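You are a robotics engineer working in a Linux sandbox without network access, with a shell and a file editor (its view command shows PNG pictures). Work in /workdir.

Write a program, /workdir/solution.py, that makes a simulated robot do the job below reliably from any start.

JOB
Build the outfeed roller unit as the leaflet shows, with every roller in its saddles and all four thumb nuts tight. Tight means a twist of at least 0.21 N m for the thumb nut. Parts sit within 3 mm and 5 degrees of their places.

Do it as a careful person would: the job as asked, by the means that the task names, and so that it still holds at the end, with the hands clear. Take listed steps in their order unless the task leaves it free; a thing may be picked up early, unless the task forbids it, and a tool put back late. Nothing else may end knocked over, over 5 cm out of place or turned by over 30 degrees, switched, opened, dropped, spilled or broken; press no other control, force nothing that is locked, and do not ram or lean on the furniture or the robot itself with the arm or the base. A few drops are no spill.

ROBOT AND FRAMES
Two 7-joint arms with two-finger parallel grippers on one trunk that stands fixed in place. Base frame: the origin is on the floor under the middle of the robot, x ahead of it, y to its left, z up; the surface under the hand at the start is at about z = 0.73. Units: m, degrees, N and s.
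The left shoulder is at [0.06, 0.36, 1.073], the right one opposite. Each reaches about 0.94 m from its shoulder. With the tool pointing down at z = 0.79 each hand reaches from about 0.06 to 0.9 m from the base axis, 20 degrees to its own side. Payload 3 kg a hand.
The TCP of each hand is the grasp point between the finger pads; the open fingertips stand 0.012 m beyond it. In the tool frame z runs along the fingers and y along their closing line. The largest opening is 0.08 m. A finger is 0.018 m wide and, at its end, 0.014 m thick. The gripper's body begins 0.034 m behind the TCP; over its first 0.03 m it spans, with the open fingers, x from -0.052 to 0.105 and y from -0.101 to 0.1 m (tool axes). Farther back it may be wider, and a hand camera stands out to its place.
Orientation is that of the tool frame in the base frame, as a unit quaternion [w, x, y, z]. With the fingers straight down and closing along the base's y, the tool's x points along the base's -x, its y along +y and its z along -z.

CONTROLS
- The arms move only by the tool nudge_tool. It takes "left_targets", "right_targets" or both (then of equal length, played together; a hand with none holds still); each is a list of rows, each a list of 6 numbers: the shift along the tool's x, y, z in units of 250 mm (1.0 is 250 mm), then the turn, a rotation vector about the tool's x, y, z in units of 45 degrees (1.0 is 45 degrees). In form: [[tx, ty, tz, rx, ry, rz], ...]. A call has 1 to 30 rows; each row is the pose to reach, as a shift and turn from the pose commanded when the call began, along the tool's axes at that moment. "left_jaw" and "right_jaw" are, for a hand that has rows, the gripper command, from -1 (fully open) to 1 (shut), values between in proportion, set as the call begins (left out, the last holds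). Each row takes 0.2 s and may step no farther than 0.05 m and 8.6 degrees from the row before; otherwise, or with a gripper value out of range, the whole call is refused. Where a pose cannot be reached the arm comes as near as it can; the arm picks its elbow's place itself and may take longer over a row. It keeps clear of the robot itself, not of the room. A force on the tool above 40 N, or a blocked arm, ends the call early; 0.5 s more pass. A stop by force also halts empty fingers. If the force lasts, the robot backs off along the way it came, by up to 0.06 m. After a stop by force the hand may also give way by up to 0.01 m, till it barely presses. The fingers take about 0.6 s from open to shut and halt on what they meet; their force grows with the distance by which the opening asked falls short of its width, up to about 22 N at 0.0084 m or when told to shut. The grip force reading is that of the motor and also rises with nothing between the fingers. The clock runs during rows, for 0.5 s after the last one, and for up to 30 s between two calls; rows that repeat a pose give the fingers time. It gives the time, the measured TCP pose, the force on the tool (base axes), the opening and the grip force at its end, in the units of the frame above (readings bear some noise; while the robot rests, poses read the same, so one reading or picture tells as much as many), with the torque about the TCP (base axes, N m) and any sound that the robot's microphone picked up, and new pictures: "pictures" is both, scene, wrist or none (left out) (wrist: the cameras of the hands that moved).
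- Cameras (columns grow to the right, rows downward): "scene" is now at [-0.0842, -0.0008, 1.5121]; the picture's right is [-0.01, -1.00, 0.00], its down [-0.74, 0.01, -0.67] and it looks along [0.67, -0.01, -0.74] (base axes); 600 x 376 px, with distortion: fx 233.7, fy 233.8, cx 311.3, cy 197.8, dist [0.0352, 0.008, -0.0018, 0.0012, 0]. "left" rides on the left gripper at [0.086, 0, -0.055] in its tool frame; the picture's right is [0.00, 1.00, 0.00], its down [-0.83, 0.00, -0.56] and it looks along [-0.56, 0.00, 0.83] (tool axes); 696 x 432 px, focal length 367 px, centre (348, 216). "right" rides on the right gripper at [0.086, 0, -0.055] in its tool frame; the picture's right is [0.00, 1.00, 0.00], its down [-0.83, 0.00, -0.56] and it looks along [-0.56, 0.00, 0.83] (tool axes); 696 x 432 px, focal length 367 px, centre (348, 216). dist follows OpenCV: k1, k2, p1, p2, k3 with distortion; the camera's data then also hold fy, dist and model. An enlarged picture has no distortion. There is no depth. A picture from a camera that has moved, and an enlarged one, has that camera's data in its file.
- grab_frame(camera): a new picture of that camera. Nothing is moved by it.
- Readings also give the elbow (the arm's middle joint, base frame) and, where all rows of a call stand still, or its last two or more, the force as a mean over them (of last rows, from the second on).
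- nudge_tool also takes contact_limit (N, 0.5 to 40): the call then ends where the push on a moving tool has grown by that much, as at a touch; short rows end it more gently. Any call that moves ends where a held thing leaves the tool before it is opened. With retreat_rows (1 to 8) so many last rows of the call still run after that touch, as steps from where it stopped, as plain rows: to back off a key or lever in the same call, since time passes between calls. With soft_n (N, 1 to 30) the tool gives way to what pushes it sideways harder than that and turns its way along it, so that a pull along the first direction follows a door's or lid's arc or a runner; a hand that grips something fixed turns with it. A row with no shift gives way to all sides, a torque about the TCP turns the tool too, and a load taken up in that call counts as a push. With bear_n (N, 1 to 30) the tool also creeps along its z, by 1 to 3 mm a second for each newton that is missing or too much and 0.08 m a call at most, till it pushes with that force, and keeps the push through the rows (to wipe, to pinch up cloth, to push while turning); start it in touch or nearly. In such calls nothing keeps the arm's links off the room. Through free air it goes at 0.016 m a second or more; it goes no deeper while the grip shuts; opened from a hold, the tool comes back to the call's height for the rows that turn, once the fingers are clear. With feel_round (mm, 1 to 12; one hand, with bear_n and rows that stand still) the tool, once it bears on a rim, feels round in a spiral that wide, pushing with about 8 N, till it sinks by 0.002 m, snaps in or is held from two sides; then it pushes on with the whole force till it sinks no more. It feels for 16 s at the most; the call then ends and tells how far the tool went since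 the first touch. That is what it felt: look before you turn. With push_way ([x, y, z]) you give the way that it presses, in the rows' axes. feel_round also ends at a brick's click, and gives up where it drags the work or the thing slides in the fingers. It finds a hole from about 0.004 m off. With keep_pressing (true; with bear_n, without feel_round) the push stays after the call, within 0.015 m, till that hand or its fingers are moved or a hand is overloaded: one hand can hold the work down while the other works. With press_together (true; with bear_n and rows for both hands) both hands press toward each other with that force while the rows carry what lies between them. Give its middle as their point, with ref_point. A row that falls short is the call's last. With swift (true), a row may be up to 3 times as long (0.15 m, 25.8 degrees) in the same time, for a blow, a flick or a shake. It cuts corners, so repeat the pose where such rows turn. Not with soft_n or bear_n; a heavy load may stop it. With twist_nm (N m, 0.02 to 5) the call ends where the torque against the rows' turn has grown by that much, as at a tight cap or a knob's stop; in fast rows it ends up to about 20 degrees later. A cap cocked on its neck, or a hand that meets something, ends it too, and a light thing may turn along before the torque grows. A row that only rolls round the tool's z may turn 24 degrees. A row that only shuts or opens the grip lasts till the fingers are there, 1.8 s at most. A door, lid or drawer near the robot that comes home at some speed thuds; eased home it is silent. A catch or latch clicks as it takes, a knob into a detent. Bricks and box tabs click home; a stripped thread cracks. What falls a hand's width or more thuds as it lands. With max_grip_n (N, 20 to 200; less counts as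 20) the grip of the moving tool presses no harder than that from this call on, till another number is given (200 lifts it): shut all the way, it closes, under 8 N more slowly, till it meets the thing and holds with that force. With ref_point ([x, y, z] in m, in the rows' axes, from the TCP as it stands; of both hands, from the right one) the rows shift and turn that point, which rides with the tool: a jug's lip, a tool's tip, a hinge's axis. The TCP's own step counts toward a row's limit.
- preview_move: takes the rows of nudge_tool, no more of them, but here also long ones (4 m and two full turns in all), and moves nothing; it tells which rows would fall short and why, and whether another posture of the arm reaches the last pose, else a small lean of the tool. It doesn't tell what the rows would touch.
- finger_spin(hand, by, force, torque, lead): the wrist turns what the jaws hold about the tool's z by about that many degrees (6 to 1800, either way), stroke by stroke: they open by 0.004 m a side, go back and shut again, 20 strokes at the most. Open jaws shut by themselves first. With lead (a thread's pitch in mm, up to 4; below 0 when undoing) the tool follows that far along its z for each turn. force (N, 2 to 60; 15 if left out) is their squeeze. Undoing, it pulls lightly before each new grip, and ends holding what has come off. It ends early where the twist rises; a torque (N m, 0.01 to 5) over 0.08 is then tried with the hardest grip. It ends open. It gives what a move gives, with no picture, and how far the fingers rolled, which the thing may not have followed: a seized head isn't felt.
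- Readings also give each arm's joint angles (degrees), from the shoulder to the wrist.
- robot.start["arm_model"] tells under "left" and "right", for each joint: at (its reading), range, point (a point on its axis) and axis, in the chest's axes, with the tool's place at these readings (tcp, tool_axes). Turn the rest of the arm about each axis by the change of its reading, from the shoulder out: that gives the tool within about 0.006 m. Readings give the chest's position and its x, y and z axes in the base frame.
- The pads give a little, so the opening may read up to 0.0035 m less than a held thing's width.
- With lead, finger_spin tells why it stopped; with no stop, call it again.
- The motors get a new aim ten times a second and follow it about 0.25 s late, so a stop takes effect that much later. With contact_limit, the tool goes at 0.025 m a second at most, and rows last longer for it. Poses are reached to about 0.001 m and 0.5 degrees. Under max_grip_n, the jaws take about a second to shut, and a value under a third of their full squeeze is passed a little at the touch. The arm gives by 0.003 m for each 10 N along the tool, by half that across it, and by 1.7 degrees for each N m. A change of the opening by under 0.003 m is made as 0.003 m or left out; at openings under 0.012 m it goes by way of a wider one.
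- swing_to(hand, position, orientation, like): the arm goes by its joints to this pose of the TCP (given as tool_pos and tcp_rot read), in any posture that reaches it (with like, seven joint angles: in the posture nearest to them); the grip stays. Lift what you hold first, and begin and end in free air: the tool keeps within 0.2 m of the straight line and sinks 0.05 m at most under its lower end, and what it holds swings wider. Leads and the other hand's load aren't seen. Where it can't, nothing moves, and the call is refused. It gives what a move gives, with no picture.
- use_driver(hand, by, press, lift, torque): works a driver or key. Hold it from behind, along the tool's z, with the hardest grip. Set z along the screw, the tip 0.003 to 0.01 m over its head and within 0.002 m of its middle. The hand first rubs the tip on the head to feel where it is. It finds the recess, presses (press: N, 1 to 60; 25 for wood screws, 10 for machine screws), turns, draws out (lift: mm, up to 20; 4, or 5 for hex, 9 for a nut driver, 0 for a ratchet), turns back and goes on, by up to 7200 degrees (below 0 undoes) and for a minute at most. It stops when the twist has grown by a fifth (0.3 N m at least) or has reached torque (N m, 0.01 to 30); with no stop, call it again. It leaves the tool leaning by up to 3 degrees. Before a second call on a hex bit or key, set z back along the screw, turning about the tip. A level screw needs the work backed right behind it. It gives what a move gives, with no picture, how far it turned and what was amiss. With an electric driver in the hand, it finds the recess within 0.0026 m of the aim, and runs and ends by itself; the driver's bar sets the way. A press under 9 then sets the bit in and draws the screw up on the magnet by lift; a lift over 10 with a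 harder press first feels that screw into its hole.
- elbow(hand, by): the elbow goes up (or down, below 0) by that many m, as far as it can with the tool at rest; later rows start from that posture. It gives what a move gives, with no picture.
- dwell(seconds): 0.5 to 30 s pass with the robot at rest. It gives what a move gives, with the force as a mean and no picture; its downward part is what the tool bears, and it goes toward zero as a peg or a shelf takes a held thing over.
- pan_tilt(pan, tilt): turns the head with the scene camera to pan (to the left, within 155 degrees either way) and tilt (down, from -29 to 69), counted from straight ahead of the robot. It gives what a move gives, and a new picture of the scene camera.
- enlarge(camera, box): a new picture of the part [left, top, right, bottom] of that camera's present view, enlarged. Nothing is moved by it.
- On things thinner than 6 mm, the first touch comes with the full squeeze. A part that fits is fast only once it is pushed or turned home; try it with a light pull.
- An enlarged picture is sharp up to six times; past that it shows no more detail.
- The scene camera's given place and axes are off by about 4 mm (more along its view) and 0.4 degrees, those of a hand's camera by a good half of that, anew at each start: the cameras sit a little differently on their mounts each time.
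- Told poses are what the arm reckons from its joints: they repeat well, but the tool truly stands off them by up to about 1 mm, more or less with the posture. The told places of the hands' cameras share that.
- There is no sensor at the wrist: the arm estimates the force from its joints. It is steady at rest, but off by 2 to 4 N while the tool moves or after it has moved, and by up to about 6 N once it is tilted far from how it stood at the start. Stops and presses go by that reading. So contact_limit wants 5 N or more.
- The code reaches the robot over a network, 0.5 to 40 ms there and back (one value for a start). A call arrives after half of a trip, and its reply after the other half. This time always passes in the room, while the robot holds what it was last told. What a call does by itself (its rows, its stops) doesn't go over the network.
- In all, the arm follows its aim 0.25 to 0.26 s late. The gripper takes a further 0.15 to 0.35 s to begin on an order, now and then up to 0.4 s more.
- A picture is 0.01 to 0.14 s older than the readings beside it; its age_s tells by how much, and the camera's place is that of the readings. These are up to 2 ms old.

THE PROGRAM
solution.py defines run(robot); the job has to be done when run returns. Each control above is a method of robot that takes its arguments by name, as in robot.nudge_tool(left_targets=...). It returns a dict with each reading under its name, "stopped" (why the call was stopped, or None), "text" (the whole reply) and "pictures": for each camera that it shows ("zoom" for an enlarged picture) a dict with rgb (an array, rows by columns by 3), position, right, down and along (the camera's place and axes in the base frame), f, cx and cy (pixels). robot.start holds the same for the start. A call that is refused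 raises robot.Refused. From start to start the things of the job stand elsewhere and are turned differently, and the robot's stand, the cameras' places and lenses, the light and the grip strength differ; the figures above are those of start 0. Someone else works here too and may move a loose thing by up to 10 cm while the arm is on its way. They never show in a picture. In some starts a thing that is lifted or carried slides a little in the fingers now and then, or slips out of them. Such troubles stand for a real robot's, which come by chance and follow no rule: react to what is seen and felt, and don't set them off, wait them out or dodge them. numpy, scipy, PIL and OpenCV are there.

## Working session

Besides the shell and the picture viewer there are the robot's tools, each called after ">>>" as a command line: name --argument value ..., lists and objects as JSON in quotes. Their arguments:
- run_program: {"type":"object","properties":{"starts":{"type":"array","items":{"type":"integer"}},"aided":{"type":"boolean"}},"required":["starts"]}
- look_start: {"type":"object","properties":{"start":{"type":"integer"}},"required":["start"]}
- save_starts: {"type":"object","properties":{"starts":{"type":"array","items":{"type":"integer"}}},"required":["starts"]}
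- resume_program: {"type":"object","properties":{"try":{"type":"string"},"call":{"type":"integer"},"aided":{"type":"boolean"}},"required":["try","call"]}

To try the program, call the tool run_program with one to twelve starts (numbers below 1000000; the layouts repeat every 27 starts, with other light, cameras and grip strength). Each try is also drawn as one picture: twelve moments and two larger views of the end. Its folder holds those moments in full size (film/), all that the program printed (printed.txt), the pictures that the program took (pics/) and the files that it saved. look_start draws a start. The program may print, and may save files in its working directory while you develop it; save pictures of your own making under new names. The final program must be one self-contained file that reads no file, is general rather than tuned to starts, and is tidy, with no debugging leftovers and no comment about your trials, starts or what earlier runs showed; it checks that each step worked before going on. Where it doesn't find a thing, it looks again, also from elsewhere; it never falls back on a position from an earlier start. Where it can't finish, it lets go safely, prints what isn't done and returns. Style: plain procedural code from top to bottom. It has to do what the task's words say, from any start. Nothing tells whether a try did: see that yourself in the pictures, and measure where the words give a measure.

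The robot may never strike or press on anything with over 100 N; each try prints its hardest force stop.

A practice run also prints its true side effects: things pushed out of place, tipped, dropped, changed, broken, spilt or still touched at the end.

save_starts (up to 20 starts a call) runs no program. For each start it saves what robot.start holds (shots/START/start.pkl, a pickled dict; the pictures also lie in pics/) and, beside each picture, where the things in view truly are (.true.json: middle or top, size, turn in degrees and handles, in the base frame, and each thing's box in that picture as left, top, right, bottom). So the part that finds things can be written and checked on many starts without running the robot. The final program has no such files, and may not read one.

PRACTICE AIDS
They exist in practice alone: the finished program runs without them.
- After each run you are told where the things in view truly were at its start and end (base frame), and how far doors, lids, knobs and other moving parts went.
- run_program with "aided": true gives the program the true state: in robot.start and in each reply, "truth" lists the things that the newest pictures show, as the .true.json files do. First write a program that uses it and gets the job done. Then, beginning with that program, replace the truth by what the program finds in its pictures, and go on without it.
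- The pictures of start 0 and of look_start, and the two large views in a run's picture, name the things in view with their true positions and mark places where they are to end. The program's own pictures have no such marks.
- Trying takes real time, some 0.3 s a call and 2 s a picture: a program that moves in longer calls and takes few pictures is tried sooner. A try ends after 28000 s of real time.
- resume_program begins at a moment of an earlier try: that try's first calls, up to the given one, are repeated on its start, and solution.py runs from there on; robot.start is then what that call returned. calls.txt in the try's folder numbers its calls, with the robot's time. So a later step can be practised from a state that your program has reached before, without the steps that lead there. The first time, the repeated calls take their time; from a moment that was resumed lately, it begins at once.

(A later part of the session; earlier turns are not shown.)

>>> run_program --starts '[149,150,151,152,153,154,155,156,157,159,164,168]'

```text
start 149: the program ran to its end; ended at 1733 s after 909 calls; force stops 0; side effects: none; picture: runs/037_start149/film.png
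truly, at the start (base frame, m): side rail middle [0.481, -0.04, 0.756], turned -90.0 degrees; keeper strip middle [0.61, -0.352, 0.753], turned 0.0 degrees; side rail middle [0.755, -0.04, 0.756], turned -90.0 degrees; keeper strip middle [0.61, -0.407, 0.753], turned 0.0 degrees; nylon saddle middle [0.646, -0.454, 0.741], turned -172.0 degrees; nylon saddle middle [0.612, -0.274, 0.75], turned 12.0 degrees; nylon saddle middle [0.411, 0.028, 0.738], turned -136.0 degrees; nylon saddle middle [0.78, -0.361, 0.75], turned 108.0 degrees; nylon saddle middle [0.574, -0.456, 0.745], turned 117.0 degrees; nylon saddle middle [0.441, -0.171, 0.75], turned 175.0 degrees; nylon saddle middle [0.609, -0.234, 0.75], turned 124.0 degrees; nylon saddle middle [0.44, -0.113, 0.75], turned -98.0 degrees; steel roller middle [0.485, 0.241, 0.759], turned 0.0 degrees; steel roller middle [0.555, 0.241, 0.759], turned 0.0 degrees; steel roller middle [0.625, 0.241, 0.759], turned 0.0 degrees; steel roller middle [0.739, 0.308, 0.757], turned 167.0 degrees
truly, at the end (base frame, m): side rail middle [0.545, -0.044, 0.774], turned -90.0 degrees; keeper strip middle [0.693, -0.044, 0.795], turned 90.0 degrees; side rail middle [0.693, -0.045, 0.774], turned -91.0 degrees; keeper strip middle [0.546, -0.044, 0.795], turned 90.0 degrees; nylon saddle middle [0.544, -0.136, 0.78], turned -90.0 degrees; nylon saddle middle [0.693, -0.014, 0.78], turned 90.0 degrees; nylon saddle middle [0.692, -0.076, 0.78], turned 89.0 degrees; nylon saddle middle [0.692, -0.138, 0.78], turned 90.0 degrees; nylon saddle middle [0.694, 0.048, 0.78], turned -90.0 degrees; nylon saddle middle [0.546, 0.049, 0.78], turned 89.0 degrees; steel roller middle [0.619, -0.075, 0.785], turned -91.0 degrees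; steel roller middle [0.62, -0.013, 0.785], turned 90.0 degrees; steel roller middle [0.618, -0.137, 0.785], turned -90.0 degrees; steel roller middle [0.621, 0.048, 0.785], turned -90.0 degrees; thumb nut middle [0.692, -0.173, 0.807], turned 176.0 degrees; thumb nut middle [0.694, 0.083, 0.807], turned 177.0 degrees

start 150: the program ran to its end; ended at 1890 s after 1018 calls; force stops 0; side effects: none; picture: runs/037_start150/film.png
truly, at the start (base frame, m): side rail middle [0.581, -0.09, 0.756], turned -90.0 degrees; keeper strip middle [0.71, -0.402, 0.753], turned 0.0 degrees; side rail middle [0.855, -0.09, 0.756], turned -90.0 degrees; keeper strip middle [0.71, -0.457, 0.753], turned 0.0 degrees; nylon saddle middle [0.538, -0.447, 0.75], turned 143.0 degrees; nylon saddle middle [0.67, -0.305, 0.75], turned -2.0 degrees; nylon saddle middle [0.519, -0.087, 0.746], turned -137.0 degrees; nylon saddle middle [0.84, -0.341, 0.75], turned -39.0 degrees; nylon saddle middle [0.781, -0.501, 0.741], turned 7.0 degrees; nylon saddle middle [0.534, -0.14, 0.75], turned 48.0 degrees; nylon saddle middle [0.643, -0.355, 0.75], turned 13.0 degrees; nylon saddle middle [0.79, -0.283, 0.75], turned -15.0 degrees; steel roller middle [0.585, 0.191, 0.759], turned 0.0 degrees; steel roller middle [0.655, 0.191, 0.759], turned 0.0 degrees; steel roller middle [0.725, 0.191, 0.759], turned 0.0 degrees; steel roller middle [0.829, 0.153, 0.757], turned -136.0 degrees
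truly, at the end (base frame, m): side rail middle [0.642, -0.092, 0.774], turned -89.0 degrees; keeper strip middle [0.79, -0.09, 0.795], turned 90.0 degrees; side rail middle [0.789, -0.091, 0.774], turned 90.0 degrees; keeper strip middle [0.642, -0.091, 0.795], turned -89.0 degrees; nylon saddle middle [0.789, -0.06, 0.78], turned -89.0 degrees; nylon saddle middle [0.642, -0.061, 0.78], turned -89.0 degrees; nylon saddle middle [0.643, -0.184, 0.78], turned 90.0 degrees; nylon saddle middle [0.789, 0.002, 0.78], turned 90.0 degrees; nylon saddle middle [0.643, -0.123, 0.78], turned -89.0 degrees; steel roller middle [0.717, -0.184, 0.785], turned 90.0 degrees; steel roller middle [0.716, -0.123, 0.785], turned 91.0 degrees; steel roller middle [0.715, 0.001, 0.785], turned 90.0 degrees; steel roller middle [0.716, -0.06, 0.785], turned -89.0 degrees; thumb nut middle [0.791, -0.218, 0.807], turned 172.0 degrees; thumb nut middle [0.641, 0.037, 0.807], turned -86.0 degrees; thumb nut middle [0.643, -0.219, 0.807], turned 46.0 degrees

start 151: the program ran to its end; ended at 1915 s after 1196 calls; force stops 0; side effects: none; picture: runs/037_start151/film.png
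truly, at the start (base frame, m): side rail middle [0.481, 0.06, 0.756], turned -90.0 degrees; keeper strip middle [0.61, -0.252, 0.753], turned 0.0 degrees; side rail middle [0.755, 0.06, 0.756], turned -90.0 degrees; keeper strip middle [0.61, -0.307, 0.753], turned 0.0 degrees; nylon saddle middle [0.412, -0.01, 0.741], turned -93.0 degrees; nylon saddle middle [0.439, -0.081, 0.75], turned 123.0 degrees; nylon saddle middle [0.44, -0.352, 0.745], turned -90.0 degrees; nylon saddle middle [0.637, -0.363, 0.738], turned 157.0 degrees; nylon saddle middle [0.537, -0.359, 0.741], turned 70.0 degrees; nylon saddle middle [0.619, -0.152, 0.75], turned -88.0 degrees; nylon saddle middle [0.575, -0.137, 0.75], turned 5.0 degrees; nylon saddle middle [0.417, -0.208, 0.745], turned -32.0 degrees; steel roller middle [0.445, 0.346, 0.757], turned -178.0 degrees; steel roller middle [0.555, 0.341, 0.759], turned 0.0 degrees; steel roller middle [0.625, 0.341, 0.759], turned 0.0 degrees; steel roller middle [0.783, 0.369, 0.757], turned -49.0 degrees
truly, at the end (base frame, m): side rail middle [0.541, 0.057, 0.774], turned -90.0 degrees; keeper strip middle [0.689, 0.057, 0.795], turned 90.0 degrees; side rail middle [0.688, 0.058, 0.774], turned -90.0 degrees; keeper strip middle [0.54, 0.057, 0.795], turned 90.0 degrees; nylon saddle middle [0.689, 0.028, 0.78], turned -90.0 degrees; nylon saddle middle [0.541, 0.027, 0.78], turned -90.0 degrees; nylon saddle middle [0.541, 0.151, 0.78], turned 90.0 degrees; nylon saddle middle [0.688, -0.035, 0.78], turned 90.0 degrees; nylon saddle middle [0.688, 0.089, 0.78], turned -90.0 degrees; nylon saddle middle [0.541, 0.089, 0.78], turned -90.0 degrees; nylon saddle middle [0.54, -0.035, 0.78], turned -90.0 degrees; steel roller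 middle [0.614, 0.027, 0.785], turned 90.0 degrees; steel roller middle [0.615, -0.035, 0.785], turned 90.0 degrees; steel roller middle [0.615, 0.089, 0.785], turned 90.0 degrees; steel roller middle [0.615, 0.151, 0.785], turned -90.0 degrees; thumb nut middle [0.541, -0.07, 0.807], turned -66.0 degrees

start 152: the program ran to its end; ended at 1706 s after 944 calls; force stops 0; side effects: none; picture: runs/037_start152/film.png
truly, at the start (base frame, m): side rail middle [0.481, -0.04, 0.756], turned -90.0 degrees; keeper strip middle [0.61, -0.352, 0.753], turned 0.0 degrees; side rail middle [0.755, -0.04, 0.756], turned -90.0 degrees; keeper strip middle [0.61, -0.407, 0.753], turned 0.0 degrees; nylon saddle middle [0.407, -0.367, 0.738], turned -117.0 degrees; nylon saddle middle [0.416, -0.327, 0.741], turned -65.0 degrees; nylon saddle middle [0.439, -0.104, 0.75], turned 74.0 degrees; nylon saddle middle [0.818, -0.149, 0.738], turned -76.0 degrees; nylon saddle middle [0.615, -0.245, 0.75], turned 141.0 degrees; nylon saddle middle [0.486, -0.276, 0.75], turned 56.0 degrees; nylon saddle middle [0.8, -0.196, 0.741], turned 84.0 degrees; nylon saddle middle [0.621, -0.293, 0.75], turned -90.0 degrees; steel roller middle [0.485, 0.241, 0.759], turned 0.0 degrees; steel roller middle [0.555, 0.241, 0.759], turned 0.0 degrees; steel roller middle [0.625, 0.241, 0.759], turned 0.0 degrees; steel roller middle [0.768, 0.293, 0.757], turned 178.0 degrees
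truly, at the end (base frame, m): side rail middle [0.544, -0.044, 0.774], turned -89.0 degrees; keeper strip middle [0.544, -0.044, 0.795], turned 91.0 degrees; side rail middle [0.692, -0.041, 0.774], turned -89.0 degrees; keeper strip middle [0.691, -0.042, 0.795], turned 91.0 degrees; nylon saddle middle [0.543, 0.049, 0.78], turned -89.0 degrees; nylon saddle middle [0.693, -0.135, 0.78], turned -89.0 degrees; nylon saddle middle [0.544, -0.013, 0.78], turned -89.0 degrees; nylon saddle middle [0.693, -0.073, 0.78], turned 91.0 degrees; nylon saddle middle [0.691, 0.051, 0.78], turned 91.0 degrees; nylon saddle middle [0.545, -0.137, 0.78], turned 91.0 degrees; nylon saddle middle [0.545, -0.075, 0.78], turned 91.0 degrees; nylon saddle middle [0.692, -0.011, 0.78], turned -89.0 degrees; steel roller middle [0.619, -0.074, 0.785], turned -89.0 degrees; steel roller middle [0.618, -0.012, 0.785], turned 91.0 degrees; steel roller middle [0.62, -0.136, 0.785], turned -89.0 degrees; steel roller middle [0.618, 0.05, 0.785], turned 91.0 degrees

start 153: the program ran to its end; ended at 2006 s after 1167 calls; force stops 0; side effects: none; picture: runs/037_start153/film.png
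truly, at the start (base frame, m): side rail middle [0.481, -0.09, 0.756], turned -90.0 degrees; keeper strip middle [0.61, -0.402, 0.753], turned 0.0 degrees; side rail middle [0.743, -0.04, 0.756], turned -87.0 degrees; keeper strip middle [0.61, -0.457, 0.753], turned 0.0 degrees; nylon saddle middle [0.416, -0.287, 0.741], turned 173.0 degrees; nylon saddle middle [0.412, -0.35, 0.741], turned 78.0 degrees; nylon saddle middle [0.573, -0.281, 0.75], turned -165.0 degrees; nylon saddle middle [0.588, -0.338, 0.75], turned 34.0 degrees; nylon saddle middle [0.81, -0.415, 0.738], turned 119.0 degrees; nylon saddle middle [0.416, -0.22, 0.745], turned 144.0 degrees; nylon saddle middle [0.483, -0.333, 0.75], turned 78.0 degrees; nylon saddle middle [0.432, -0.451, 0.75], turned 85.0 degrees; steel roller middle [0.463, 0.2, 0.758], turned -164.0 degrees; steel roller middle [0.554, 0.191, 0.759], turned 0.0 degrees; steel roller middle [0.624, 0.191, 0.759], turned 0.0 degrees; steel roller middle [0.76, 0.25, 0.757], turned -58.0 degrees
truly, at the end (base frame, m): side rail middle [0.546, -0.091, 0.774], turned -90.0 degrees; keeper strip middle [0.546, -0.09, 0.795], turned 91.0 degrees; side rail middle [0.694, -0.088, 0.774], turned -90.0 degrees; keeper strip middle [0.694, -0.088, 0.795], turned 91.0 degrees; nylon saddle middle [0.546, 0.002, 0.78], turned -90.0 degrees; nylon saddle middle [0.546, -0.059, 0.78], turned -89.0 degrees; nylon saddle middle [0.694, -0.12, 0.78], turned -90.0 degrees; nylon saddle middle [0.547, -0.184, 0.78], turned -90.0 degrees; nylon saddle middle [0.547, -0.122, 0.78], turned 91.0 degrees; nylon saddle middle [0.694, -0.057, 0.78], turned 91.0 degrees; steel roller middle [0.619, 0.003, 0.785], turned -90.0 degrees; steel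 roller middle [0.621, -0.058, 0.785], turned -89.0 degrees; steel roller middle [0.62, -0.121, 0.785], turned 90.0 degrees; steel roller middle [0.621, -0.183, 0.785], turned 91.0 degrees; thumb nut middle [0.545, 0.038, 0.807], turned -46.0 degrees; thumb nut middle [0.695, -0.217, 0.807], turned 154.0 degrees

start 154: the program ran to its end; ended at 1906 s after 1065 calls; force stops 0; side effects: none; picture: runs/037_start154/film.png
truly, at the start (base frame, m): side rail middle [0.581, 0.06, 0.756], turned -90.0 degrees; keeper strip middle [0.71, -0.252, 0.753], turned 0.0 degrees; side rail middle [0.855, 0.06, 0.756], turned -90.0 degrees; keeper strip middle [0.71, -0.307, 0.753], turned 0.0 degrees; nylon saddle middle [0.566, -0.197, 0.75], turned 76.0 degrees; nylon saddle middle [0.535, 0.096, 0.75], turned 41.0 degrees; nylon saddle middle [0.513, -0.188, 0.741], turned 12.0 degrees; nylon saddle middle [0.51, -0.074, 0.741], turned -131.0 degrees; nylon saddle middle [0.617, -0.149, 0.75], turned 152.0 degrees; nylon saddle middle [0.699, -0.205, 0.75], turned -167.0 degrees; nylon saddle middle [0.512, -0.009, 0.741], turned -85.0 degrees; nylon saddle middle [0.908, -0.239, 0.741], turned 85.0 degrees; steel roller middle [0.585, 0.341, 0.759], turned 0.0 degrees; steel roller middle [0.655, 0.341, 0.759], turned 0.0 degrees; steel roller middle [0.725, 0.341, 0.759], turned 0.0 degrees; steel roller middle [0.872, 0.364, 0.757], turned -161.0 degrees
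truly, at the end (base frame, m): side rail middle [0.647, 0.058, 0.774], turned -90.0 degrees; keeper strip middle [0.647, 0.059, 0.795], turned 90.0 degrees; side rail middle [0.795, 0.059, 0.774], turned 90.0 degrees; keeper strip middle [0.795, 0.058, 0.795], turned 90.0 degrees; nylon saddle middle [0.647, -0.035, 0.78], turned 90.0 degrees; nylon saddle middle [0.795, 0.152, 0.78], turned 90.0 degrees; nylon saddle middle [0.794, 0.028, 0.78], turned -89.0 degrees; nylon saddle middle [0.795, 0.09, 0.78], turned -90.0 degrees; nylon saddle middle [0.794, -0.034, 0.78], turned -90.0 degrees; steel roller middle [0.722, 0.151, 0.785], turned 90.0 degrees; steel roller middle [0.721, 0.09, 0.785], turned 90.0 degrees; steel roller middle [0.721, 0.028, 0.785], turned 90.0 degrees; steel roller middle [0.721, -0.035, 0.785], turned -90.0 degrees; thumb nut middle [0.795, -0.07, 0.807], turned 20.0 degrees; thumb nut middle [0.647, -0.069, 0.807], turned -31.0 degrees; thumb nut middle [0.647, 0.187, 0.807], turned -64.0 degrees

start 155: the program ran to its end; ended at 1826 s after 1036 calls; force stops 0; side effects: none; picture: runs/037_start155/film.png
truly, at the start (base frame, m): side rail middle [0.481, -0.04, 0.756], turned -90.0 degrees; keeper strip middle [0.61, -0.352, 0.753], turned 0.0 degrees; side rail middle [0.766, 0.108, 0.756], turned -94.0 degrees; keeper strip middle [0.61, -0.407, 0.753], turned 0.0 degrees; nylon saddle middle [0.505, -0.255, 0.75], turned -90.0 degrees; nylon saddle middle [0.42, -0.04, 0.746], turned -37.0 degrees; nylon saddle middle [0.418, -0.309, 0.745], turned -1.0 degrees; nylon saddle middle [0.57, -0.239, 0.75], turned -33.0 degrees; nylon saddle middle [0.413, -0.27, 0.741], turned -161.0 degrees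; nylon saddle middle [0.737, -0.252, 0.75], turned -51.0 degrees; nylon saddle middle [0.814, -0.137, 0.738], turned 88.0 degrees; nylon saddle middle [0.786, -0.201, 0.75], turned 71.0 degrees; steel roller middle [0.485, 0.241, 0.759], turned 0.0 degrees; steel roller middle [0.555, 0.241, 0.759], turned 0.0 degrees; steel roller middle [0.625, 0.241, 0.759], turned 0.0 degrees; steel roller middle [0.695, 0.241, 0.759], turned 0.0 degrees
truly, at the end (base frame, m): side rail middle [0.689, -0.042, 0.774], turned -90.0 degrees; keeper strip middle [0.689, -0.041, 0.795], turned 90.0 degrees; side rail middle [0.541, -0.043, 0.774], turned -90.0 degrees; keeper strip middle [0.541, -0.042, 0.795], turned 90.0 degrees; nylon saddle middle [0.54, 0.05, 0.78], turned -90.0 degrees; nylon saddle middle [0.689, -0.073, 0.78], turned -90.0 degrees; nylon saddle middle [0.541, -0.011, 0.78], turned -90.0 degrees; nylon saddle middle [0.541, -0.135, 0.78], turned -90.0 degrees; nylon saddle middle [0.689, -0.135, 0.78], turned -90.0 degrees; steel roller middle [0.615, -0.011, 0.785], turned -90.0 degrees; steel roller middle [0.616, -0.135, 0.785], turned -90.0 degrees; steel roller middle [0.615, 0.05, 0.785], turned 90.0 degrees; steel roller middle [0.615, -0.074, 0.785], turned -90.0 degrees; thumb nut middle [0.542, -0.17, 0.807], turned -167.0 degrees; thumb nut middle [0.689, 0.086, 0.807], turned -174.0 degrees; thumb nut middle [0.541, 0.086, 0.807], turned -10.0 degrees

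start 156: the program ran to its end; ended at 1854 s after 991 calls; force stops 0; side effects: none; picture: runs/037_start156/film.png
truly, at the start (base frame, m): side rail middle [0.431, -0.04, 0.756], turned -90.0 degrees; keeper strip middle [0.56, -0.352, 0.753], turned 0.0 degrees; side rail middle [0.705, -0.04, 0.756], turned -90.0 degrees; keeper strip middle [0.56, -0.407, 0.753], turned 0.0 degrees; nylon saddle middle [0.363, 0.028, 0.741], turned -4.0 degrees; nylon saddle middle [0.423, -0.251, 0.75], turned 7.0 degrees; nylon saddle middle [0.761, -0.1, 0.738], turned 50.0 degrees; nylon saddle middle [0.367, -0.306, 0.741], turned 96.0 degrees; nylon saddle middle [0.764, -0.198, 0.738], turned 53.0 degrees; nylon saddle middle [0.417, -0.214, 0.75], turned -167.0 degrees; nylon saddle middle [0.596, -0.288, 0.75], turned -155.0 degrees; nylon saddle middle [0.367, -0.233, 0.745], turned -35.0 degrees; steel roller middle [0.435, 0.241, 0.759], turned 0.0 degrees; steel roller middle [0.505, 0.241, 0.759], turned 0.0 degrees; steel roller middle [0.575, 0.241, 0.759], turned 0.0 degrees; steel roller middle [0.694, 0.254, 0.757], turned -45.0 degrees
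truly, at the end (base frame, m): side rail middle [0.494, -0.043, 0.774], turned -90.0 degrees; keeper strip middle [0.643, -0.043, 0.795], turned 90.0 degrees; side rail middle [0.642, -0.042, 0.774], turned -90.0 degrees; keeper strip middle [0.495, -0.043, 0.795], turned 90.0 degrees; nylon saddle middle [0.642, -0.074, 0.78], turned -90.0 degrees; nylon saddle middle [0.494, -0.136, 0.78], turned 90.0 degrees; nylon saddle middle [0.494, -0.012, 0.78], turned -90.0 degrees; nylon saddle middle [0.642, -0.135, 0.78], turned 90.0 degrees; nylon saddle middle [0.642, 0.05, 0.78], turned -90.0 degrees; nylon saddle middle [0.642, -0.012, 0.78], turned 90.0 degrees; nylon saddle middle [0.494, -0.075, 0.78], turned -90.0 degrees; nylon saddle middle [0.494, 0.049, 0.78], turned -90.0 degrees; steel roller middle [0.567, -0.075, 0.785], turned 90.0 degrees; steel roller middle [0.567, 0.05, 0.785], turned 90.0 degrees; steel roller middle [0.568, -0.136, 0.785], turned 90.0 degrees; steel roller middle [0.568, -0.013, 0.785], turned 90.0 degrees

start 157: the program ran to its end; ended at 1535 s after 805 calls; force stops 0; side effects: none; picture: runs/037_start157/film.png
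truly, at the start (base frame, m): side rail middle [0.466, 0.012, 0.756], turned -93.0 degrees; keeper strip middle [0.61, -0.252, 0.753], turned 0.0 degrees; side rail middle [0.755, 0.06, 0.756], turned -90.0 degrees; keeper strip middle [0.61, -0.307, 0.753], turned 0.0 degrees; nylon saddle middle [0.403, -0.071, 0.738], turned -120.0 degrees; nylon saddle middle [0.683, -0.196, 0.75], turned -100.0 degrees; nylon saddle middle [0.415, -0.259, 0.741], turned -19.0 degrees; nylon saddle middle [0.623, -0.154, 0.75], turned 90.0 degrees; nylon saddle middle [0.444, -0.171, 0.75], turned 106.0 degrees; nylon saddle middle [0.805, -0.236, 0.745], turned -168.0 degrees; nylon saddle middle [0.783, -0.174, 0.75], turned 99.0 degrees; nylon saddle middle [0.566, -0.355, 0.741], turned -5.0 degrees; steel roller middle [0.453, 0.357, 0.757], turned 14.0 degrees; steel roller middle [0.555, 0.341, 0.759], turned 0.0 degrees; steel roller middle [0.625, 0.341, 0.759], turned 0.0 degrees; steel roller middle [0.783, 0.38, 0.757], turned -173.0 degrees
truly, at the end (base frame, m): side rail middle [0.685, 0.06, 0.774], turned -89.0 degrees; keeper strip middle [0.685, 0.061, 0.795], turned 91.0 degrees; side rail middle [0.537, 0.057, 0.774], turned -89.0 degrees; keeper strip middle [0.537, 0.058, 0.795], turned 91.0 degrees; nylon saddle middle [0.686, 0.03, 0.78], turned 91.0 degrees; nylon saddle middle [0.539, -0.036, 0.78], turned 91.0 degrees; nylon saddle middle [0.685, 0.091, 0.78], turned 91.0 degrees; nylon saddle middle [0.687, -0.032, 0.78], turned 91.0 degrees; nylon saddle middle [0.684, 0.154, 0.78], turned -89.0 degrees; steel roller middle [0.611, 0.028, 0.785], turned 91.0 degrees; steel roller middle [0.612, -0.034, 0.785], turned -89.0 degrees; steel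 roller middle [0.61, 0.09, 0.785], turned 91.0 degrees; steel roller middle [0.609, 0.152, 0.785], turned -88.0 degrees; thumb nut middle [0.535, 0.186, 0.807], turned -83.0 degrees; thumb nut middle [0.683, 0.188, 0.807], turned -146.0 degrees; thumb nut middle [0.54, -0.07, 0.807], turned -160.0 degrees

start 159: the program ran to its end; ended at 1893 s after 1070 calls; force stops 0; side effects: none; picture: runs/037_start159/film.png
truly, at the start (base frame, m): side rail middle [0.481, 0.01, 0.756], turned -90.0 degrees; keeper strip middle [0.61, -0.302, 0.753], turned 0.0 degrees; side rail middle [0.755, 0.01, 0.756], turned -90.0 degrees; keeper strip middle [0.61, -0.357, 0.753], turned 0.0 degrees; nylon saddle middle [0.413, 0.118, 0.741], turned 122.0 degrees; nylon saddle middle [0.634, -0.262, 0.75], turned 127.0 degrees; nylon saddle middle [0.416, 0.07, 0.741], turned 4.0 degrees; nylon saddle middle [0.442, -0.359, 0.75], turned 71.0 degrees; nylon saddle middle [0.492, -0.177, 0.75], turned -134.0 degrees; nylon saddle middle [0.411, -0.187, 0.741], turned -95.0 degrees; nylon saddle middle [0.413, -0.287, 0.741], turned -95.0 degrees; nylon saddle middle [0.586, -0.23, 0.75], turned -125.0 degrees; steel roller middle [0.485, 0.291, 0.759], turned 0.0 degrees; steel roller middle [0.555, 0.291, 0.759], turned 0.0 degrees; steel roller middle [0.625, 0.291, 0.759], turned 0.0 degrees; steel roller middle [0.733, 0.385, 0.757], turned 54.0 degrees
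truly, at the end (base frame, m): side rail middle [0.69, 0.009, 0.774], turned -90.0 degrees; keeper strip middle [0.69, 0.008, 0.795], turned 90.0 degrees; side rail middle [0.541, 0.008, 0.774], turned -90.0 degrees; keeper strip middle [0.542, 0.007, 0.795], turned 90.0 degrees; nylon saddle middle [0.69, -0.022, 0.78], turned -89.0 degrees; nylon saddle middle [0.69, -0.085, 0.78], turned 90.0 degrees; nylon saddle middle [0.689, 0.101, 0.78], turned -89.0 degrees; nylon saddle middle [0.69, 0.04, 0.78], turned 90.0 degrees; nylon saddle middle [0.541, -0.085, 0.78], turned -90.0 degrees; steel roller middle [0.615, -0.085, 0.785], turned 90.0 degrees; steel roller middle [0.615, 0.101, 0.785], turned 90.0 degrees; steel roller middle [0.615, -0.023, 0.785], turned 90.0 degrees; steel roller middle [0.615, 0.039, 0.785], turned 90.0 degrees; thumb nut middle [0.542, -0.12, 0.807], turned -20.0 degrees; thumb nut middle [0.541, 0.136, 0.807], turned -91.0 degrees; thumb nut middle [0.69, -0.12, 0.807], turned -124.0 degrees

start 164: the program ran to its end; ended at 2330 s after 1389 calls; force stops 0; side effects: none; picture: runs/037_start164/film.png
truly, at the start (base frame, m): side rail middle [0.581, 0.06, 0.756], turned -90.0 degrees; keeper strip middle [0.71, -0.252, 0.753], turned 0.0 degrees; side rail middle [0.855, 0.06, 0.756], turned -90.0 degrees; keeper strip middle [0.71, -0.307, 0.753], turned 0.0 degrees; nylon saddle middle [0.517, 0.103, 0.745], turned 23.0 degrees; nylon saddle middle [0.521, -0.296, 0.746], turned 135.0 degrees; nylon saddle middle [0.888, -0.229, 0.75], turned 128.0 degrees; nylon saddle middle [0.536, 0.003, 0.75], turned -112.0 degrees; nylon saddle middle [0.518, -0.111, 0.745], turned 0.0 degrees; nylon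 saddle middle [0.675, -0.158, 0.75], turned -172.0 degrees; nylon saddle middle [0.501, -0.047, 0.738], turned -100.0 degrees; nylon saddle middle [0.913, -0.178, 0.738], turned 72.0 degrees; steel roller middle [0.585, 0.341, 0.759], turned 0.0 degrees; steel roller middle [0.655, 0.341, 0.759], turned 0.0 degrees; steel roller middle [0.725, 0.341, 0.759], turned 0.0 degrees; steel roller middle [0.83, 0.326, 0.757], turned -169.0 degrees
truly, at the end (base frame, m): side rail middle [0.79, 0.061, 0.774], turned -89.0 degrees; keeper strip middle [0.642, 0.058, 0.795], turned 91.0 degrees; side rail middle [0.642, 0.059, 0.774], turned -90.0 degrees; keeper strip middle [0.789, 0.059, 0.795], turned 91.0 degrees; nylon saddle middle [0.791, -0.032, 0.78], turned 91.0 degrees; nylon saddle middle [0.642, -0.034, 0.78], turned 90.0 degrees; nylon saddle middle [0.79, 0.029, 0.78], turned 91.0 degrees; nylon saddle middle [0.79, 0.092, 0.78], turned -89.0 degrees; nylon saddle middle [0.79, 0.153, 0.78], turned 91.0 degrees; steel roller middle [0.715, 0.028, 0.785], turned 91.0 degrees; steel roller middle [0.716, 0.152, 0.785], turned 91.0 degrees; steel roller middle [0.718, -0.033, 0.785], turned -89.0 degrees; steel roller middle [0.717, 0.091, 0.785], turned -89.0 degrees; thumb nut middle [0.641, 0.187, 0.807], turned -9.0 degrees; thumb nut middle [0.789, 0.188, 0.807], turned -126.0 degrees; thumb nut middle [0.791, -0.068, 0.807], turned 98.0 degrees

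start 168: the program ran to its end; ended at 2388 s after 1414 calls; force stops 0; side effects: none; picture: runs/037_start168/film.png
truly, at the start (base frame, m): side rail middle [0.481, 0.11, 0.756], turned -90.0 degrees; keeper strip middle [0.61, -0.202, 0.753], turned 0.0 degrees; side rail middle [0.755, 0.11, 0.756], turned -90.0 degrees; keeper strip middle [0.61, -0.257, 0.753], turned 0.0 degrees; nylon saddle middle [0.48, -0.123, 0.75], turned -94.0 degrees; nylon saddle middle [0.434, 0.007, 0.75], turned -73.0 degrees; nylon saddle middle [0.789, -0.111, 0.75], turned 15.0 degrees; nylon saddle middle [0.652, -0.142, 0.75], turned -84.0 degrees; nylon saddle middle [0.802, 0.131, 0.745], turned -7.0 degrees; nylon saddle middle [0.419, -0.151, 0.745], turned -9.0 degrees; nylon saddle middle [0.602, -0.071, 0.75], turned 98.0 degrees; nylon saddle middle [0.555, -0.309, 0.738], turned 176.0 degrees; steel roller middle [0.485, 0.391, 0.759], turned 0.0 degrees; steel roller middle [0.555, 0.391, 0.759], turned 0.0 degrees; steel roller middle [0.625, 0.391, 0.759], turned 0.0 degrees; steel roller middle [0.774, 0.435, 0.757], turned -14.0 degrees
truly, at the end (base frame, m): side rail middle [0.539, 0.11, 0.774], turned -88.0 degrees; keeper strip middle [0.539, 0.111, 0.795], turned -88.0 degrees; side rail middle [0.687, 0.117, 0.774], turned -88.0 degrees; keeper strip middle [0.688, 0.116, 0.795], turned 92.0 degrees; nylon saddle middle [0.684, 0.21, 0.78], turned -88.0 degrees; nylon saddle middle [0.686, 0.148, 0.78], turned 93.0 degrees; nylon saddle middle [0.689, 0.086, 0.78], turned 93.0 degrees; nylon saddle middle [0.542, 0.017, 0.78], turned 92.0 degrees; nylon saddle middle [0.691, 0.023, 0.78], turned 93.0 degrees; steel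 roller middle [0.616, 0.02, 0.785], turned 93.0 degrees; steel roller middle [0.611, 0.144, 0.785], turned -87.0 degrees; steel roller middle [0.614, 0.083, 0.785], turned 93.0 degrees; steel roller middle [0.61, 0.207, 0.785], turned 93.0 degrees; thumb nut middle [0.692, -0.012, 0.807], turned -93.0 degrees; thumb nut middle [0.683, 0.244, 0.807], turned -75.0 degrees; thumb nut middle [0.544, -0.017, 0.807], turned -100.0 degrees
```

```bash
cd /workdir; python3 dev/brief.py $(ls runs | grep ^037) 2>&1 | grep -v "noseat noins:p[0-9]* down$" | grep -v "^c[0-9]* [a-z]*#1 ([-0-9,]*) [lr] c[0-9.]* w[0-9+]* l[0-9]* \(S[0-9]\|sp[0-9]* \| \)*$" | cut -c1-260
```

```text
## 037_start149 (14 plain) 
survey True [sid [68 69] sad [64 62 71 75 69 71 70 61] rol [68 67 61 56] kee [73 76] thu [69 72 76 70] bas [0] mat [77] rol [77] sti [90] lea [76]]
c130 rai#1 (477,-26,756) r c1.6 w26+25 l0 sway sway S0
c192 sad (440,-113,749) notake:p92
c198 sad#1 (440,-113,749) LOST:p94 notake:p94 +sad searched
c298 sad#2 (611,-32,767) l c2.3 w24+25 l0 S2
c350 sad (612,-274,749) r c2.3 w24+25 l0 e(1,0,10) felt(-3,-4,0) S4
c440 sad (575,-456,743) u0.9 r c5.0 w16+25 l22 S6
The roller unit is built and its thumb nuts are tight.
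END real 2692
## 037_start150 (13 plain) 
survey True [sid [66 69] sad [69 68 76 77 77 78 74 68] rol [60 54 53 53] kee [70 72] thu [71 74 78 68] bas [0] mat [79] rol [73] sti [87] lea [76]]
c138 rai#1 (591,-117,755) r c4.7 w26+7 l7 sway sway S0
c198 sad (518,-86,744) u0.9 l c3.5 w24+25 l23 S5
c226 sad (790,-283,747) r c7.4 w24+7 l15 e(1,1,10) felt(-1,0,-9) S2
c307 sad (840,-341,748) r c5.1 w16+25 l8 e(0,0,10) felt(-2,-3,0) S1
c334 sad (537,-447,748) r c4.2 w16+25 l0 e(0,1,8) felt(-3,-2,0) S0
c525 str (709,-457,750) r c2.0 w22+25 l0 STOP[nudge_tool stopped in row 4 (right hand): the held thing left the] SOUND ['heard: thud'] noins:p194 down +str searched
c589 nut (609,-293,744) r c2.3 w29+25 l0 STOP[nudge_tool stopped in row 4 (right hand): the held thing left the] SOUND ['heard: thud'] noins:p212 down +nut searched
c743 nut (547,-355,745) r c2.3 w29+25 l0 sp1060 S3 sp1110 S3 sp12 S3 CORRUPT unit!:p260 find_unit True [-17.7   8.9  -1.5] S3 find_unit True [-0.8  0.4 -1.1] +nut
survey True [sid [64 77] sad [75 78 79 77 85 81 83 78] rol [71 65 75 72] kee [72 72] thu [72 70 70 66] bas [0] mat [82] rol [78] sti [91] lea [76]]
c951 nut#1 (596,199,745) l c5.0 w29+25 l0 sp1030 e(-32,-10,-25) S2 sp1000 e(-33,-10,-26) S2 sp261 S2 S2
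The roller unit is built and its thumb nuts are tight.
END real 2834
## 037_start151 (13 plain) 
survey True [sid [77 68] sad [74 74 71 72 79 70 76 74] rol [71 62 67 61] kee [73 74] thu [73 79 73 73] bas [0] mat [81] rol [76] sti [89] lea [66]]
c137 sad (574,-136,751) l c3.3 w24+11 l0 e(0,0,8) felt(0,0,-9) S5
c190 sad (412,-10,741) l c2.3 w24+25 l0 e(1,0,10) felt(-4,0,0) S2
c243 sad (416,-208,745) u0.9 l c5.2 w16+25 l6 S1
c624 nut (681,-192,747) r c2.3 w29+25 l0 sp1060 CORRUPT unit!:p223 find_unit True [17.9 -0.5 -0.8] S3 sp1040 S3 sp63 S3 S3 find_unit True [ 0.1 -0.4  0.3] +nut +nut
survey True [sid [66 76] sad [75 79 79 71 78 85 81 80] rol [65 66 71 67] kee [75 75] thu [75 77 69 64] bas [0] mat [82] rol [74] sti [89] lea [66]]
c862 nut (477,-188,744) l c2.3 w29+25 l0 STOP[swing_to stopped (left hand): the held thing left the tool; the c] noins:p324 down searched +nut searched
c966 nut (617,-61,764) NOGRIP
c966 nut#1 (617,-61,764) NOGRIP
c966 nut#2 (617,-61,764) NOGRIP
c966 nut#3 (617,-61,764) NOGRIP
c966 nut#4 (617,-61,764) NOGRIP
c966 nut#5 (617,-61,764) NOGRIP +nut searched
c1040 nut (617,-60,764) NOGRIP
c1040 nut#1 (617,-60,764) NOGRIP
c1040 nut#2 (617,-60,764) NOGRIP
c1040 nut#3 (617,-60,764) NOGRIP
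c1040 nut#4 (617,-60,764) NOGRIP
c1040 nut#5 (617,-60,764) NOGRIP +nut searched
c1114 nut (616,-61,764) NOGRIP
c1114 nut#1 (616,-61,764) NOGRIP
c1114 nut#2 (616,-61,764) NOGRIP
c1114 nut#3 (616,-61,764) NOGRIP
c1114 nut#4 (616,-61,764) NOGRIP
c1114 nut#5 (616,-61,764) NOGRIP +nut searched
c1194 nut (618,-60,766) NOGRIP
c1194 nut#1 (618,-60,766) NOGRIP
c1194 nut#2 (618,-60,766) NOGRIP
c1194 nut#3 (618,-60,766) NOGRIP
c1194 nut#4 (618,-60,766) NOGRIP
c1194 nut#5 (618,-60,766) NOGRIP
Not done: 1 x thumb nut not in place
END real 2849
## 037_start152 (17 plain) 
survey True [sid [63 60] sad [75 62 66 68 63 73 68 71] rol [59 59 58 53] kee [62 61] thu [73 66 61 59] bas [0] mat [76] rol [76] sti [86] lea [70]]
c145 sad (439,-103,749) r c2.3 w24+25 l0 CORRUPT unit!:p83 noins:p83 unit!:p85 find_unit True [25.5 -7.1 -0.2] down find_unit True [-0.1 -1.6  0.3] +str +str +rol +rol +rol +rol +nut +nut +nut +nut +sad +sad +sad +sad +sad +sad +sad +sad
survey True [sid [79 81] sad [62 64 62 60 60 59 58 57] rol [64 69 68 60] kee [67 61] thu [66 75 68 63] bas [0] mat [81] rol [75] sti [89] lea [70]]
c295 sad (594,6,767) r c2.3 w24+25 l0 e(0,0,10) felt(-1,0,-9) S5
c387 sad#2 (619,2,767) r c2.3 w24+25 l0 S2
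c517 sad (406,-368,736) u0.0 r c26.6 w24+7 l12 noseat noins:p234 e(0,0,4) down
c538 sad#1 (609,-276,750) r c4.2 w16+25 l0 e(0,0,9) felt(-1,-4,0) S7
The roller unit is built and its thumb nuts are tight.
END real 2866
## 037_start153 (13 plain) 
survey True [sid [54 52] sad [62 64 71 61 60 58 56] rol [55 55 55 54] kee [54 52] thu [54 54 54 53] bas [0] mat [74] rol [74] sti [83] lea [69]]
c111 rai (481,-90,757) r c1.6 w26+25 l0 e(0,0,4) go_round S1
c166 sad (415,-218,743) u0.9 l c3.2 w24+25 l23 S3
c318 sad#2 (615,-89,765) l c4.2 w16+25 l0 S1
c344 sad (433,-450,748) r c4.6 w16+17 l0 e(1,1,11) felt(0,-1,-9) S6 +sad searched
c454 sad (417,-287,743) r c4.2 w16+25 l0 e(1,0,11) felt(-1,-2,-10) S7
c536 rol (464,199,756) l c1.6 w36+25 l0 STOP[swing_to stopped (left hand): the held thing left the tool; the c] SOUND ['heard: thud'] noins:p221 down +rol searched
c568 rol (530,153,770) l c1.7 w36+25 l7 CORRUPT unit!:p234 find_unit True [ 10.9 -27.1  -0.1] S3 find_unit True [1.2 1.2 1.8] +str +str +rol +nut +nut +nut +nut
survey True [sid [71 71] sad [76 85 78 76 79 85 75 77] rol [78 80 79 62] kee [58 53] thu [61 61 58 56] bas [0] mat [74] rol [78] sti [86] lea [69]]
c779 str (611,-456,755) r c2.0 w22+25 l0 sway S0
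c935 nut#1 (544,172,747) r c2.3 w29+25 l0 CORRUPT unit!:p379 noins:p379 down find_unit True [ 13.3 -18.5   1.3] +nut +nut
survey True [sid [71 71] sad [76 85 78 76 79 85 75 77] rol [78 80 79 81] kee [72 73] thu [72 67 57 54] bas [0] mat [74] rol [78] sti [88] lea [69]]
The roller unit is built and its thumb nuts are tight.
END real 3347
## 037_start154 (14 plain) 
survey True [sid [73 71] sad [72 74 75 73 72 70 73 70] rol [66 68 61 60] kee [75 71] thu [70 73 77 65] bas [0] mat [78] rol [69] sti [91] lea [69]]
c88 rai (581,60,755) l c1.6 w26+25 l0 e(1,-1,6) go_round S1
c139 rai#1 (594,32,756) l c5.9 w26+7 l8 e(1,0,6) notake:p78
c148 rai#2 (594,32,756) l c9.9 w26+7 l8 e(-1,1,-7) go_round sway S0
c232 sad (617,-149,751) notake:p107
c238 sad#1 (617,-149,749) +sad LOST:p109 notake:p109 searched
c560 str (710,-252,753) r c2.0 w22+25 l0 CORRUPT unit!:p208 noins:p208 down find_unit True [-9.6 17.  -1.2] +str +str +nut +nut +nut +nut
survey True [sid [74 79] sad [78 79 77 78 81 82 82 81] rol [73 73 73 75] kee [76 65] thu [65 63 64 63] bas [0] mat [78] rol [70] sti [90] lea [69]]
c868 nut (905,-154,744) u-0.0 r c33.8 w29+25 l37 noseat noins:p312 REF down
c998 nut#3 (573,-191,746) l c2.3 w29+25 l0 sp940 S2 sp1010 S2 sp237 S2 S2
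The roller unit is built and its thumb nuts are tight.
END real 2821
## 037_start155 (12 plain) 
survey True [sid [65 57] sad [62 63 63 70 62 63 65 57] rol [64 62 62 61] kee [72 73] thu [65 62 68 69] bas [0] mat [75] rol [76] sti [88] lea [64]]
c88 rai (481,-39,757) notake:p63
c93 rai#1 (480,-40,757) +rai LOST:p65 notake:p65 searched
c101 rai (463,-113,756) r c1.6 w26+25 l0 CORRUPT unit!:p74 find_unit True [20.  19.3  0.4] S0 find_unit True [-0.6 -0.2  1.2] +str +str +rai +rol +rol +rol +rol +nut +nut +nut +nut +sad +sad +sad +sad +sad +sad +sad +sad
survey True [sid [80 70] sad [62 63 65 67 67 62 72 67] rol [68 64 64 63] kee [74 76] thu [64 68 68 58] bas [0] mat [71] rol [77] sti [89] lea [64]]
c283 sad (421,-39,746) u0.9 r c4.4 w24+25 l26 S2
c381 sad#2 (607,-46,768) l c2.3 w24+25 l0 S4
c407 sad (786,-200,750) r c2.4 w24+25 l0 e(0,0,9) felt(-1,-4,0) S3
c514 sad (420,-308,747) u0.9 r c6.2 w16+25 l6 S6
c620 rol (485,240,759) l c1.5 w36+25 l0 STOP[nudge_tool stopped in row 2 (left hand): the held thing left the ] load!w0.0:p264 noins:p264 down +rol searched
The roller unit is built and its thumb nuts are tight.
END real 2912
## 037_start156 (15 plain) 
survey True [sid [63 67] sad [62 62 64 62 61 59 58] rol [66 64 67 57] kee [64 66] thu [61 61 60 59] bas [0] mat [77] rol [77] sti [88] lea [64]]
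c181 sad#2 (559,-55,770) r c2.3 w24+25 l0 S5
c285 sad (763,-198,739) u0.0 r c34.4 w24+11 l22 noseat noins:p120 CORRUPT unit!:p122 find_unit True [-9.   9.8 -0.5] down find_unit True [-0.4  0.5  0.4] +str +str +rol +rol +rol +rol +nut +nut +nut +nut +sad +sad +sad +sad
survey True [sid [79 79] sad [77 78 76 80 63 64 61 56] rol [68 68 62 57] kee [71 68] thu [66 61 61 60] bas [0] mat [78] rol [78] sti [89] lea [64]]
c503 sad (365,-232,745) u0.9 l c5.1 w16+25 l24 S7
c714 str (560,-406,752) r c2.0 w22+25 l0 e(0,1,5) go_round sway S1
The roller unit is built and its thumb nuts are tight.
END real 2949
## 037_start157 (14 plain) 
survey True [sid [80 66] sad [73 75 68 75 70 72 75 76] rol [72 67 62 60] kee [73 75] thu [71 71 73 74] bas [0] mat [78] rol [76] sti [89] lea [61]]
c135 sad (622,-152,750) l c2.3 w24+25 l0 e(0,0,8) felt(-5,-1,0) S4
c173 sad (402,-70,737) u-0.0 r c12.9 w24+25 l45 S5
c201 sad (683,-194,749) r c2.3 w24+25 l0 e(0,0,9) felt(-1,0,-9) S2
c280 sad (804,-235,744) u0.9 r c5.3 w16+25 l3 S6
c306 sad (414,-258,741) r c4.6 w16+25 l0 e(1,0,8) felt(0,-1,-9) S1
c742 nut#2 (585,-178,744) l c2.3 w29+25 l0 sp1040 S2 sp1030 S2 sp114 S2 S2
The roller unit is built and its thumb nuts are tight.
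END real 2391
## 037_start159 (18 plain) 
survey True [sid [64 66] sad [65 72 69 62 64 72 69 67] rol [65 69 62 61] kee [64 66] thu [66 72 68 60] bas [0] mat [78] rol [74] sti [90] lea [66]]
c88 rai (480,10,756) notake:p63
c93 rai#1 (481,9,757) +rai LOST:p65 notake:p65 searched
c289 sad (410,-187,741) r c2.3 w24+25 l0 STOP[swing_to stopped (right hand): the held thing left the tool; the ] SOUND ['heard: thud'] noins:p126 down +sad searched
c325 sad (487,-145,749) r c2.4 w24+25 l0 e(0,0,8) felt(1,-2,0) S4
c399 sad#1 (558,-213,749) l c5.7 w16+25 l15 e(0,0,10) felt(0,0,-10) S6
c480 rol (484,290,759) l c1.6 w36+25 l0 STOP[nudge_tool stopped in row 3 (left hand): the held thing left the ] e(-1,0,-6) noins:p180 down +rol searched
c598 str (609,-357,753) r c2.0 w22+25 l0 CORRUPT unit!:p215 noins:p215 down find_unit True [ -8.9 -27.3  -0.7] +str +nut +nut +nut +nut
survey True [sid [74 77] sad [84 82 82 79 84 82 82 81] rol [72 67 74 78] kee [81 70] thu [75 69 61 61] bas [0] mat [81] rol [73] sti [91] lea [66]]
c902 nut#1 (548,-212,745) l c2.3 w29+25 l0 CORRUPT unit!:p324 noins:p324 down find_unit True [20.2 10.9  0.8] +nut
survey True [sid [74 77] sad [84 82 82 79 84 82 82 81] rol [72 67 74 78] kee [81 77] thu [73 75 72 72] bas [0] mat [81] rol [76] sti [91] lea [66]]
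The roller unit is built and its thumb nuts are tight.
END real 2972
## 037_start164 (10 plain) 
survey True [sid [61 59] sad [68 67 61 60 60 56 56 54] rol [74 66 61 52] kee [65 64] thu [63 60 56] bas [0] mat [79] rol [74] sti [85] lea [71]]
c94 rai (856,60,755) l c10.2 w32+25 l15 noseat noins:p68 e(1,-1,4) down
c166 sad (535,2,748) l c2.3 w24+25 l0 e(0,0,10) felt(2,-1,0) S5
c191 sad (517,103,744) u0.9 l c5.2 w16+25 l8 S3
c266 sad (518,-110,746) u0.9 r c5.2 w16+25 l7 S1
c366 sad#2 (573,-161,749) l c4.5 w16+25 l0 CORRUPT unit!:p147 noins:p147 unit!:p149 find_unit True [-13.4   4.8  -0.9] down find_unit True [ 1.   1.2 -0.5] +str +str +rol +rol +rol +rol +nut +nut +nut +nut +sad +sad +sad
survey True [sid [77 81] sad [79 85 81 83 83 70 63 65] rol [66 65 63 59] kee [63 61] thu [64 69 65 71] bas [0] mat [80] rol [75] sti [87] lea [71]]
c556 sad#1 (582,-169,750) l c4.2 w16+25 l0 e(1,0,12) felt(0,0,-9) noseat noins:p245 e(1,0,23) down
c591 sad#2 (584,-158,749) r c4.7 w16+25 l0 S7
c619 sad (520,-297,744) u0.9 r c7.2 w16+25 l20 e(1,0,11) felt(0,0,-9) load!w15.4:p261 S0
c894 nut#2 (603,-166,746) r c2.3 w29+25 l0 sp1040 S1 sp1120 S1 sp22 S1 S1
c953 nut#2 (722,-197,746) r c3.9 w29+25 l0 sp1080 S0 sp1090 S0 sp22 S0 S0
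c1076 nut (906,-281,743) u-0.0 r c31.3 w29+25 l22 noseat noins:p378 STOP[swing_to stopped (right hand): the held thing left the tool; the ] SOUND ['heard: thud'] down +nut searched
c1199 nut#4 (585,-179,746) l c2.3 w29+25 l0 sp1130 S2 sp1010 S2 sp118 CORRUPT unit!:p416 find_unit True [14.1 10.6 -1.1] S2 S2 find_unit True [ 0.1 -0.6  0.6]
survey True [sid [77 81] sad [79 85 81 83 83 86 82 81] rol [78 76 75 81] kee [74 69] thu [73 75 83 77] bas [0] mat [78] rol [73] sti [86] lea [71]]
The roller unit is built and its thumb nuts are tight.
END real 3635
## 037_start168 (11 plain) 
survey True [sid [77 63] sad [71 68 69 70 68 67 67 53] rol [64 62 57 54] kee [69 70] thu [67 70 76 69] bas [0] mat [77] rol [73] sti [87] lea [70]]
c171 sad (801,132,747) u0.9 l c11.0 w16+25 l7 noseat noins:p90 e(0,0,9) down
c194 sad#1 (616,106,768) l c2.3 w24+25 l0 e(0,-1,9) felt(-1,1,-10) S2
c221 sad (434,8,751) l c2.3 w24+25 l0 CORRUPT unit!:p104 noins:p104 unit!:p106 find_unit True [ 6.8 -9.2 -0.1] down find_unit True [-0.7 -0.2 -2.3] +str +str +rol +rol +rol +rol +nut +nut +nut +nut +sad +sad +sad +sad +sad +sad
survey True [sid [76 79] sad [80 75 63 71 69 74 69 66] rol [62 61 59 59] kee [75 74] thu [69 71 66 70] bas [0] mat [78] rol [74] sti [90] lea [70]]
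c419 sad (479,-122,749) notake:p200
c425 sad#1 (479,-120,748) LOST:p202 notake:p202 +sad searched
c457 sad (544,-147,750) l c4.2 w16+25 l0 e(1,0,11) felt(1,0,-10) S6
c482 sad (788,-109,751) r c4.5 w16+25 l0 e(0,1,10) felt(-1,-1,-10) S7
c511 sad (418,-150,745) u0.8 l c5.4 w16+25 l13 S1
c616 rol (554,391,762) l c1.6 w36+25 l0 STOP[nudge_tool stopped in row 4 (left hand): the held thing left the ] noins:p256 down +rol searched
c729 str (609,-200,753) l c2.0 w22+25 l0 e(0,0,5) go_round S1
c863 nut (421,-88,742) u0.7 l c6.1 w29+25 l42 sp1040 S2 sp1020 CORRUPT
c900 nut#1 (692,239,807) l c2.3 w29+25 l0 STOP[nudge_tool stopped in row 2 (left hand): the held thing left the ] load!w0.0:p335 noins:p335 down +nut searched
c930 nut (689,242,807) l c2.3 w29+25 l0 STOP[nudge_tool stopped in row 2 (left hand): the held thing left the ] load!w0.0:p343 noins:p343 down +nut searched
c965 nut (687,243,807) l c2.3 w29+25 l0 STOP[nudge_tool stopped in row 2 (left hand): the held thing left the ] load!w0.0:p352 noins:p352 down +nut searched
c1000 nut (685,244,807) l c2.6 w29+25 l0 STOP[nudge_tool stopped in row 2 (left hand): the held thing left the ] load!w0.0:p361 noins:p361 down +nut searched
c1035 nut (684,245,807) l c3.0 w29+25 l0 STOP[nudge_tool stopped in row 2 (left hand): the held thing left the ] load!w0.0:p370 noins:p370 down +nut searched
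c1070 nut (684,243,807) l c3.0 w29+25 l0 STOP[nudge_tool stopped in row 2 (left hand): the held thing left the ] load!w11.0:p379 noins:p379 down searched
c1108 nut (745,-140,747) r c2.3 w29+25 l0 unit!:p389 noins:p389 down find_unit True [ -3.3 -15.5  -0.7] +nut +nut +nut
survey True [sid [76 79] sad [80 75 79 82 84 84 84 81] rol [72 75 72 73] kee [75 77] thu [74 70 78 66] bas [0] mat [80] rol [75] sti [91] lea [70]]
c1266 nut (669,-300,738) r c2.5 w29+25 l11 STOP[nudge_tool stopped in row 4 (right hand): the held thing left the] SOUND ['heard: thud'] noins:p456 down +nut searched
The roller unit is built and its thumb nuts are tight.
END real 3542
```

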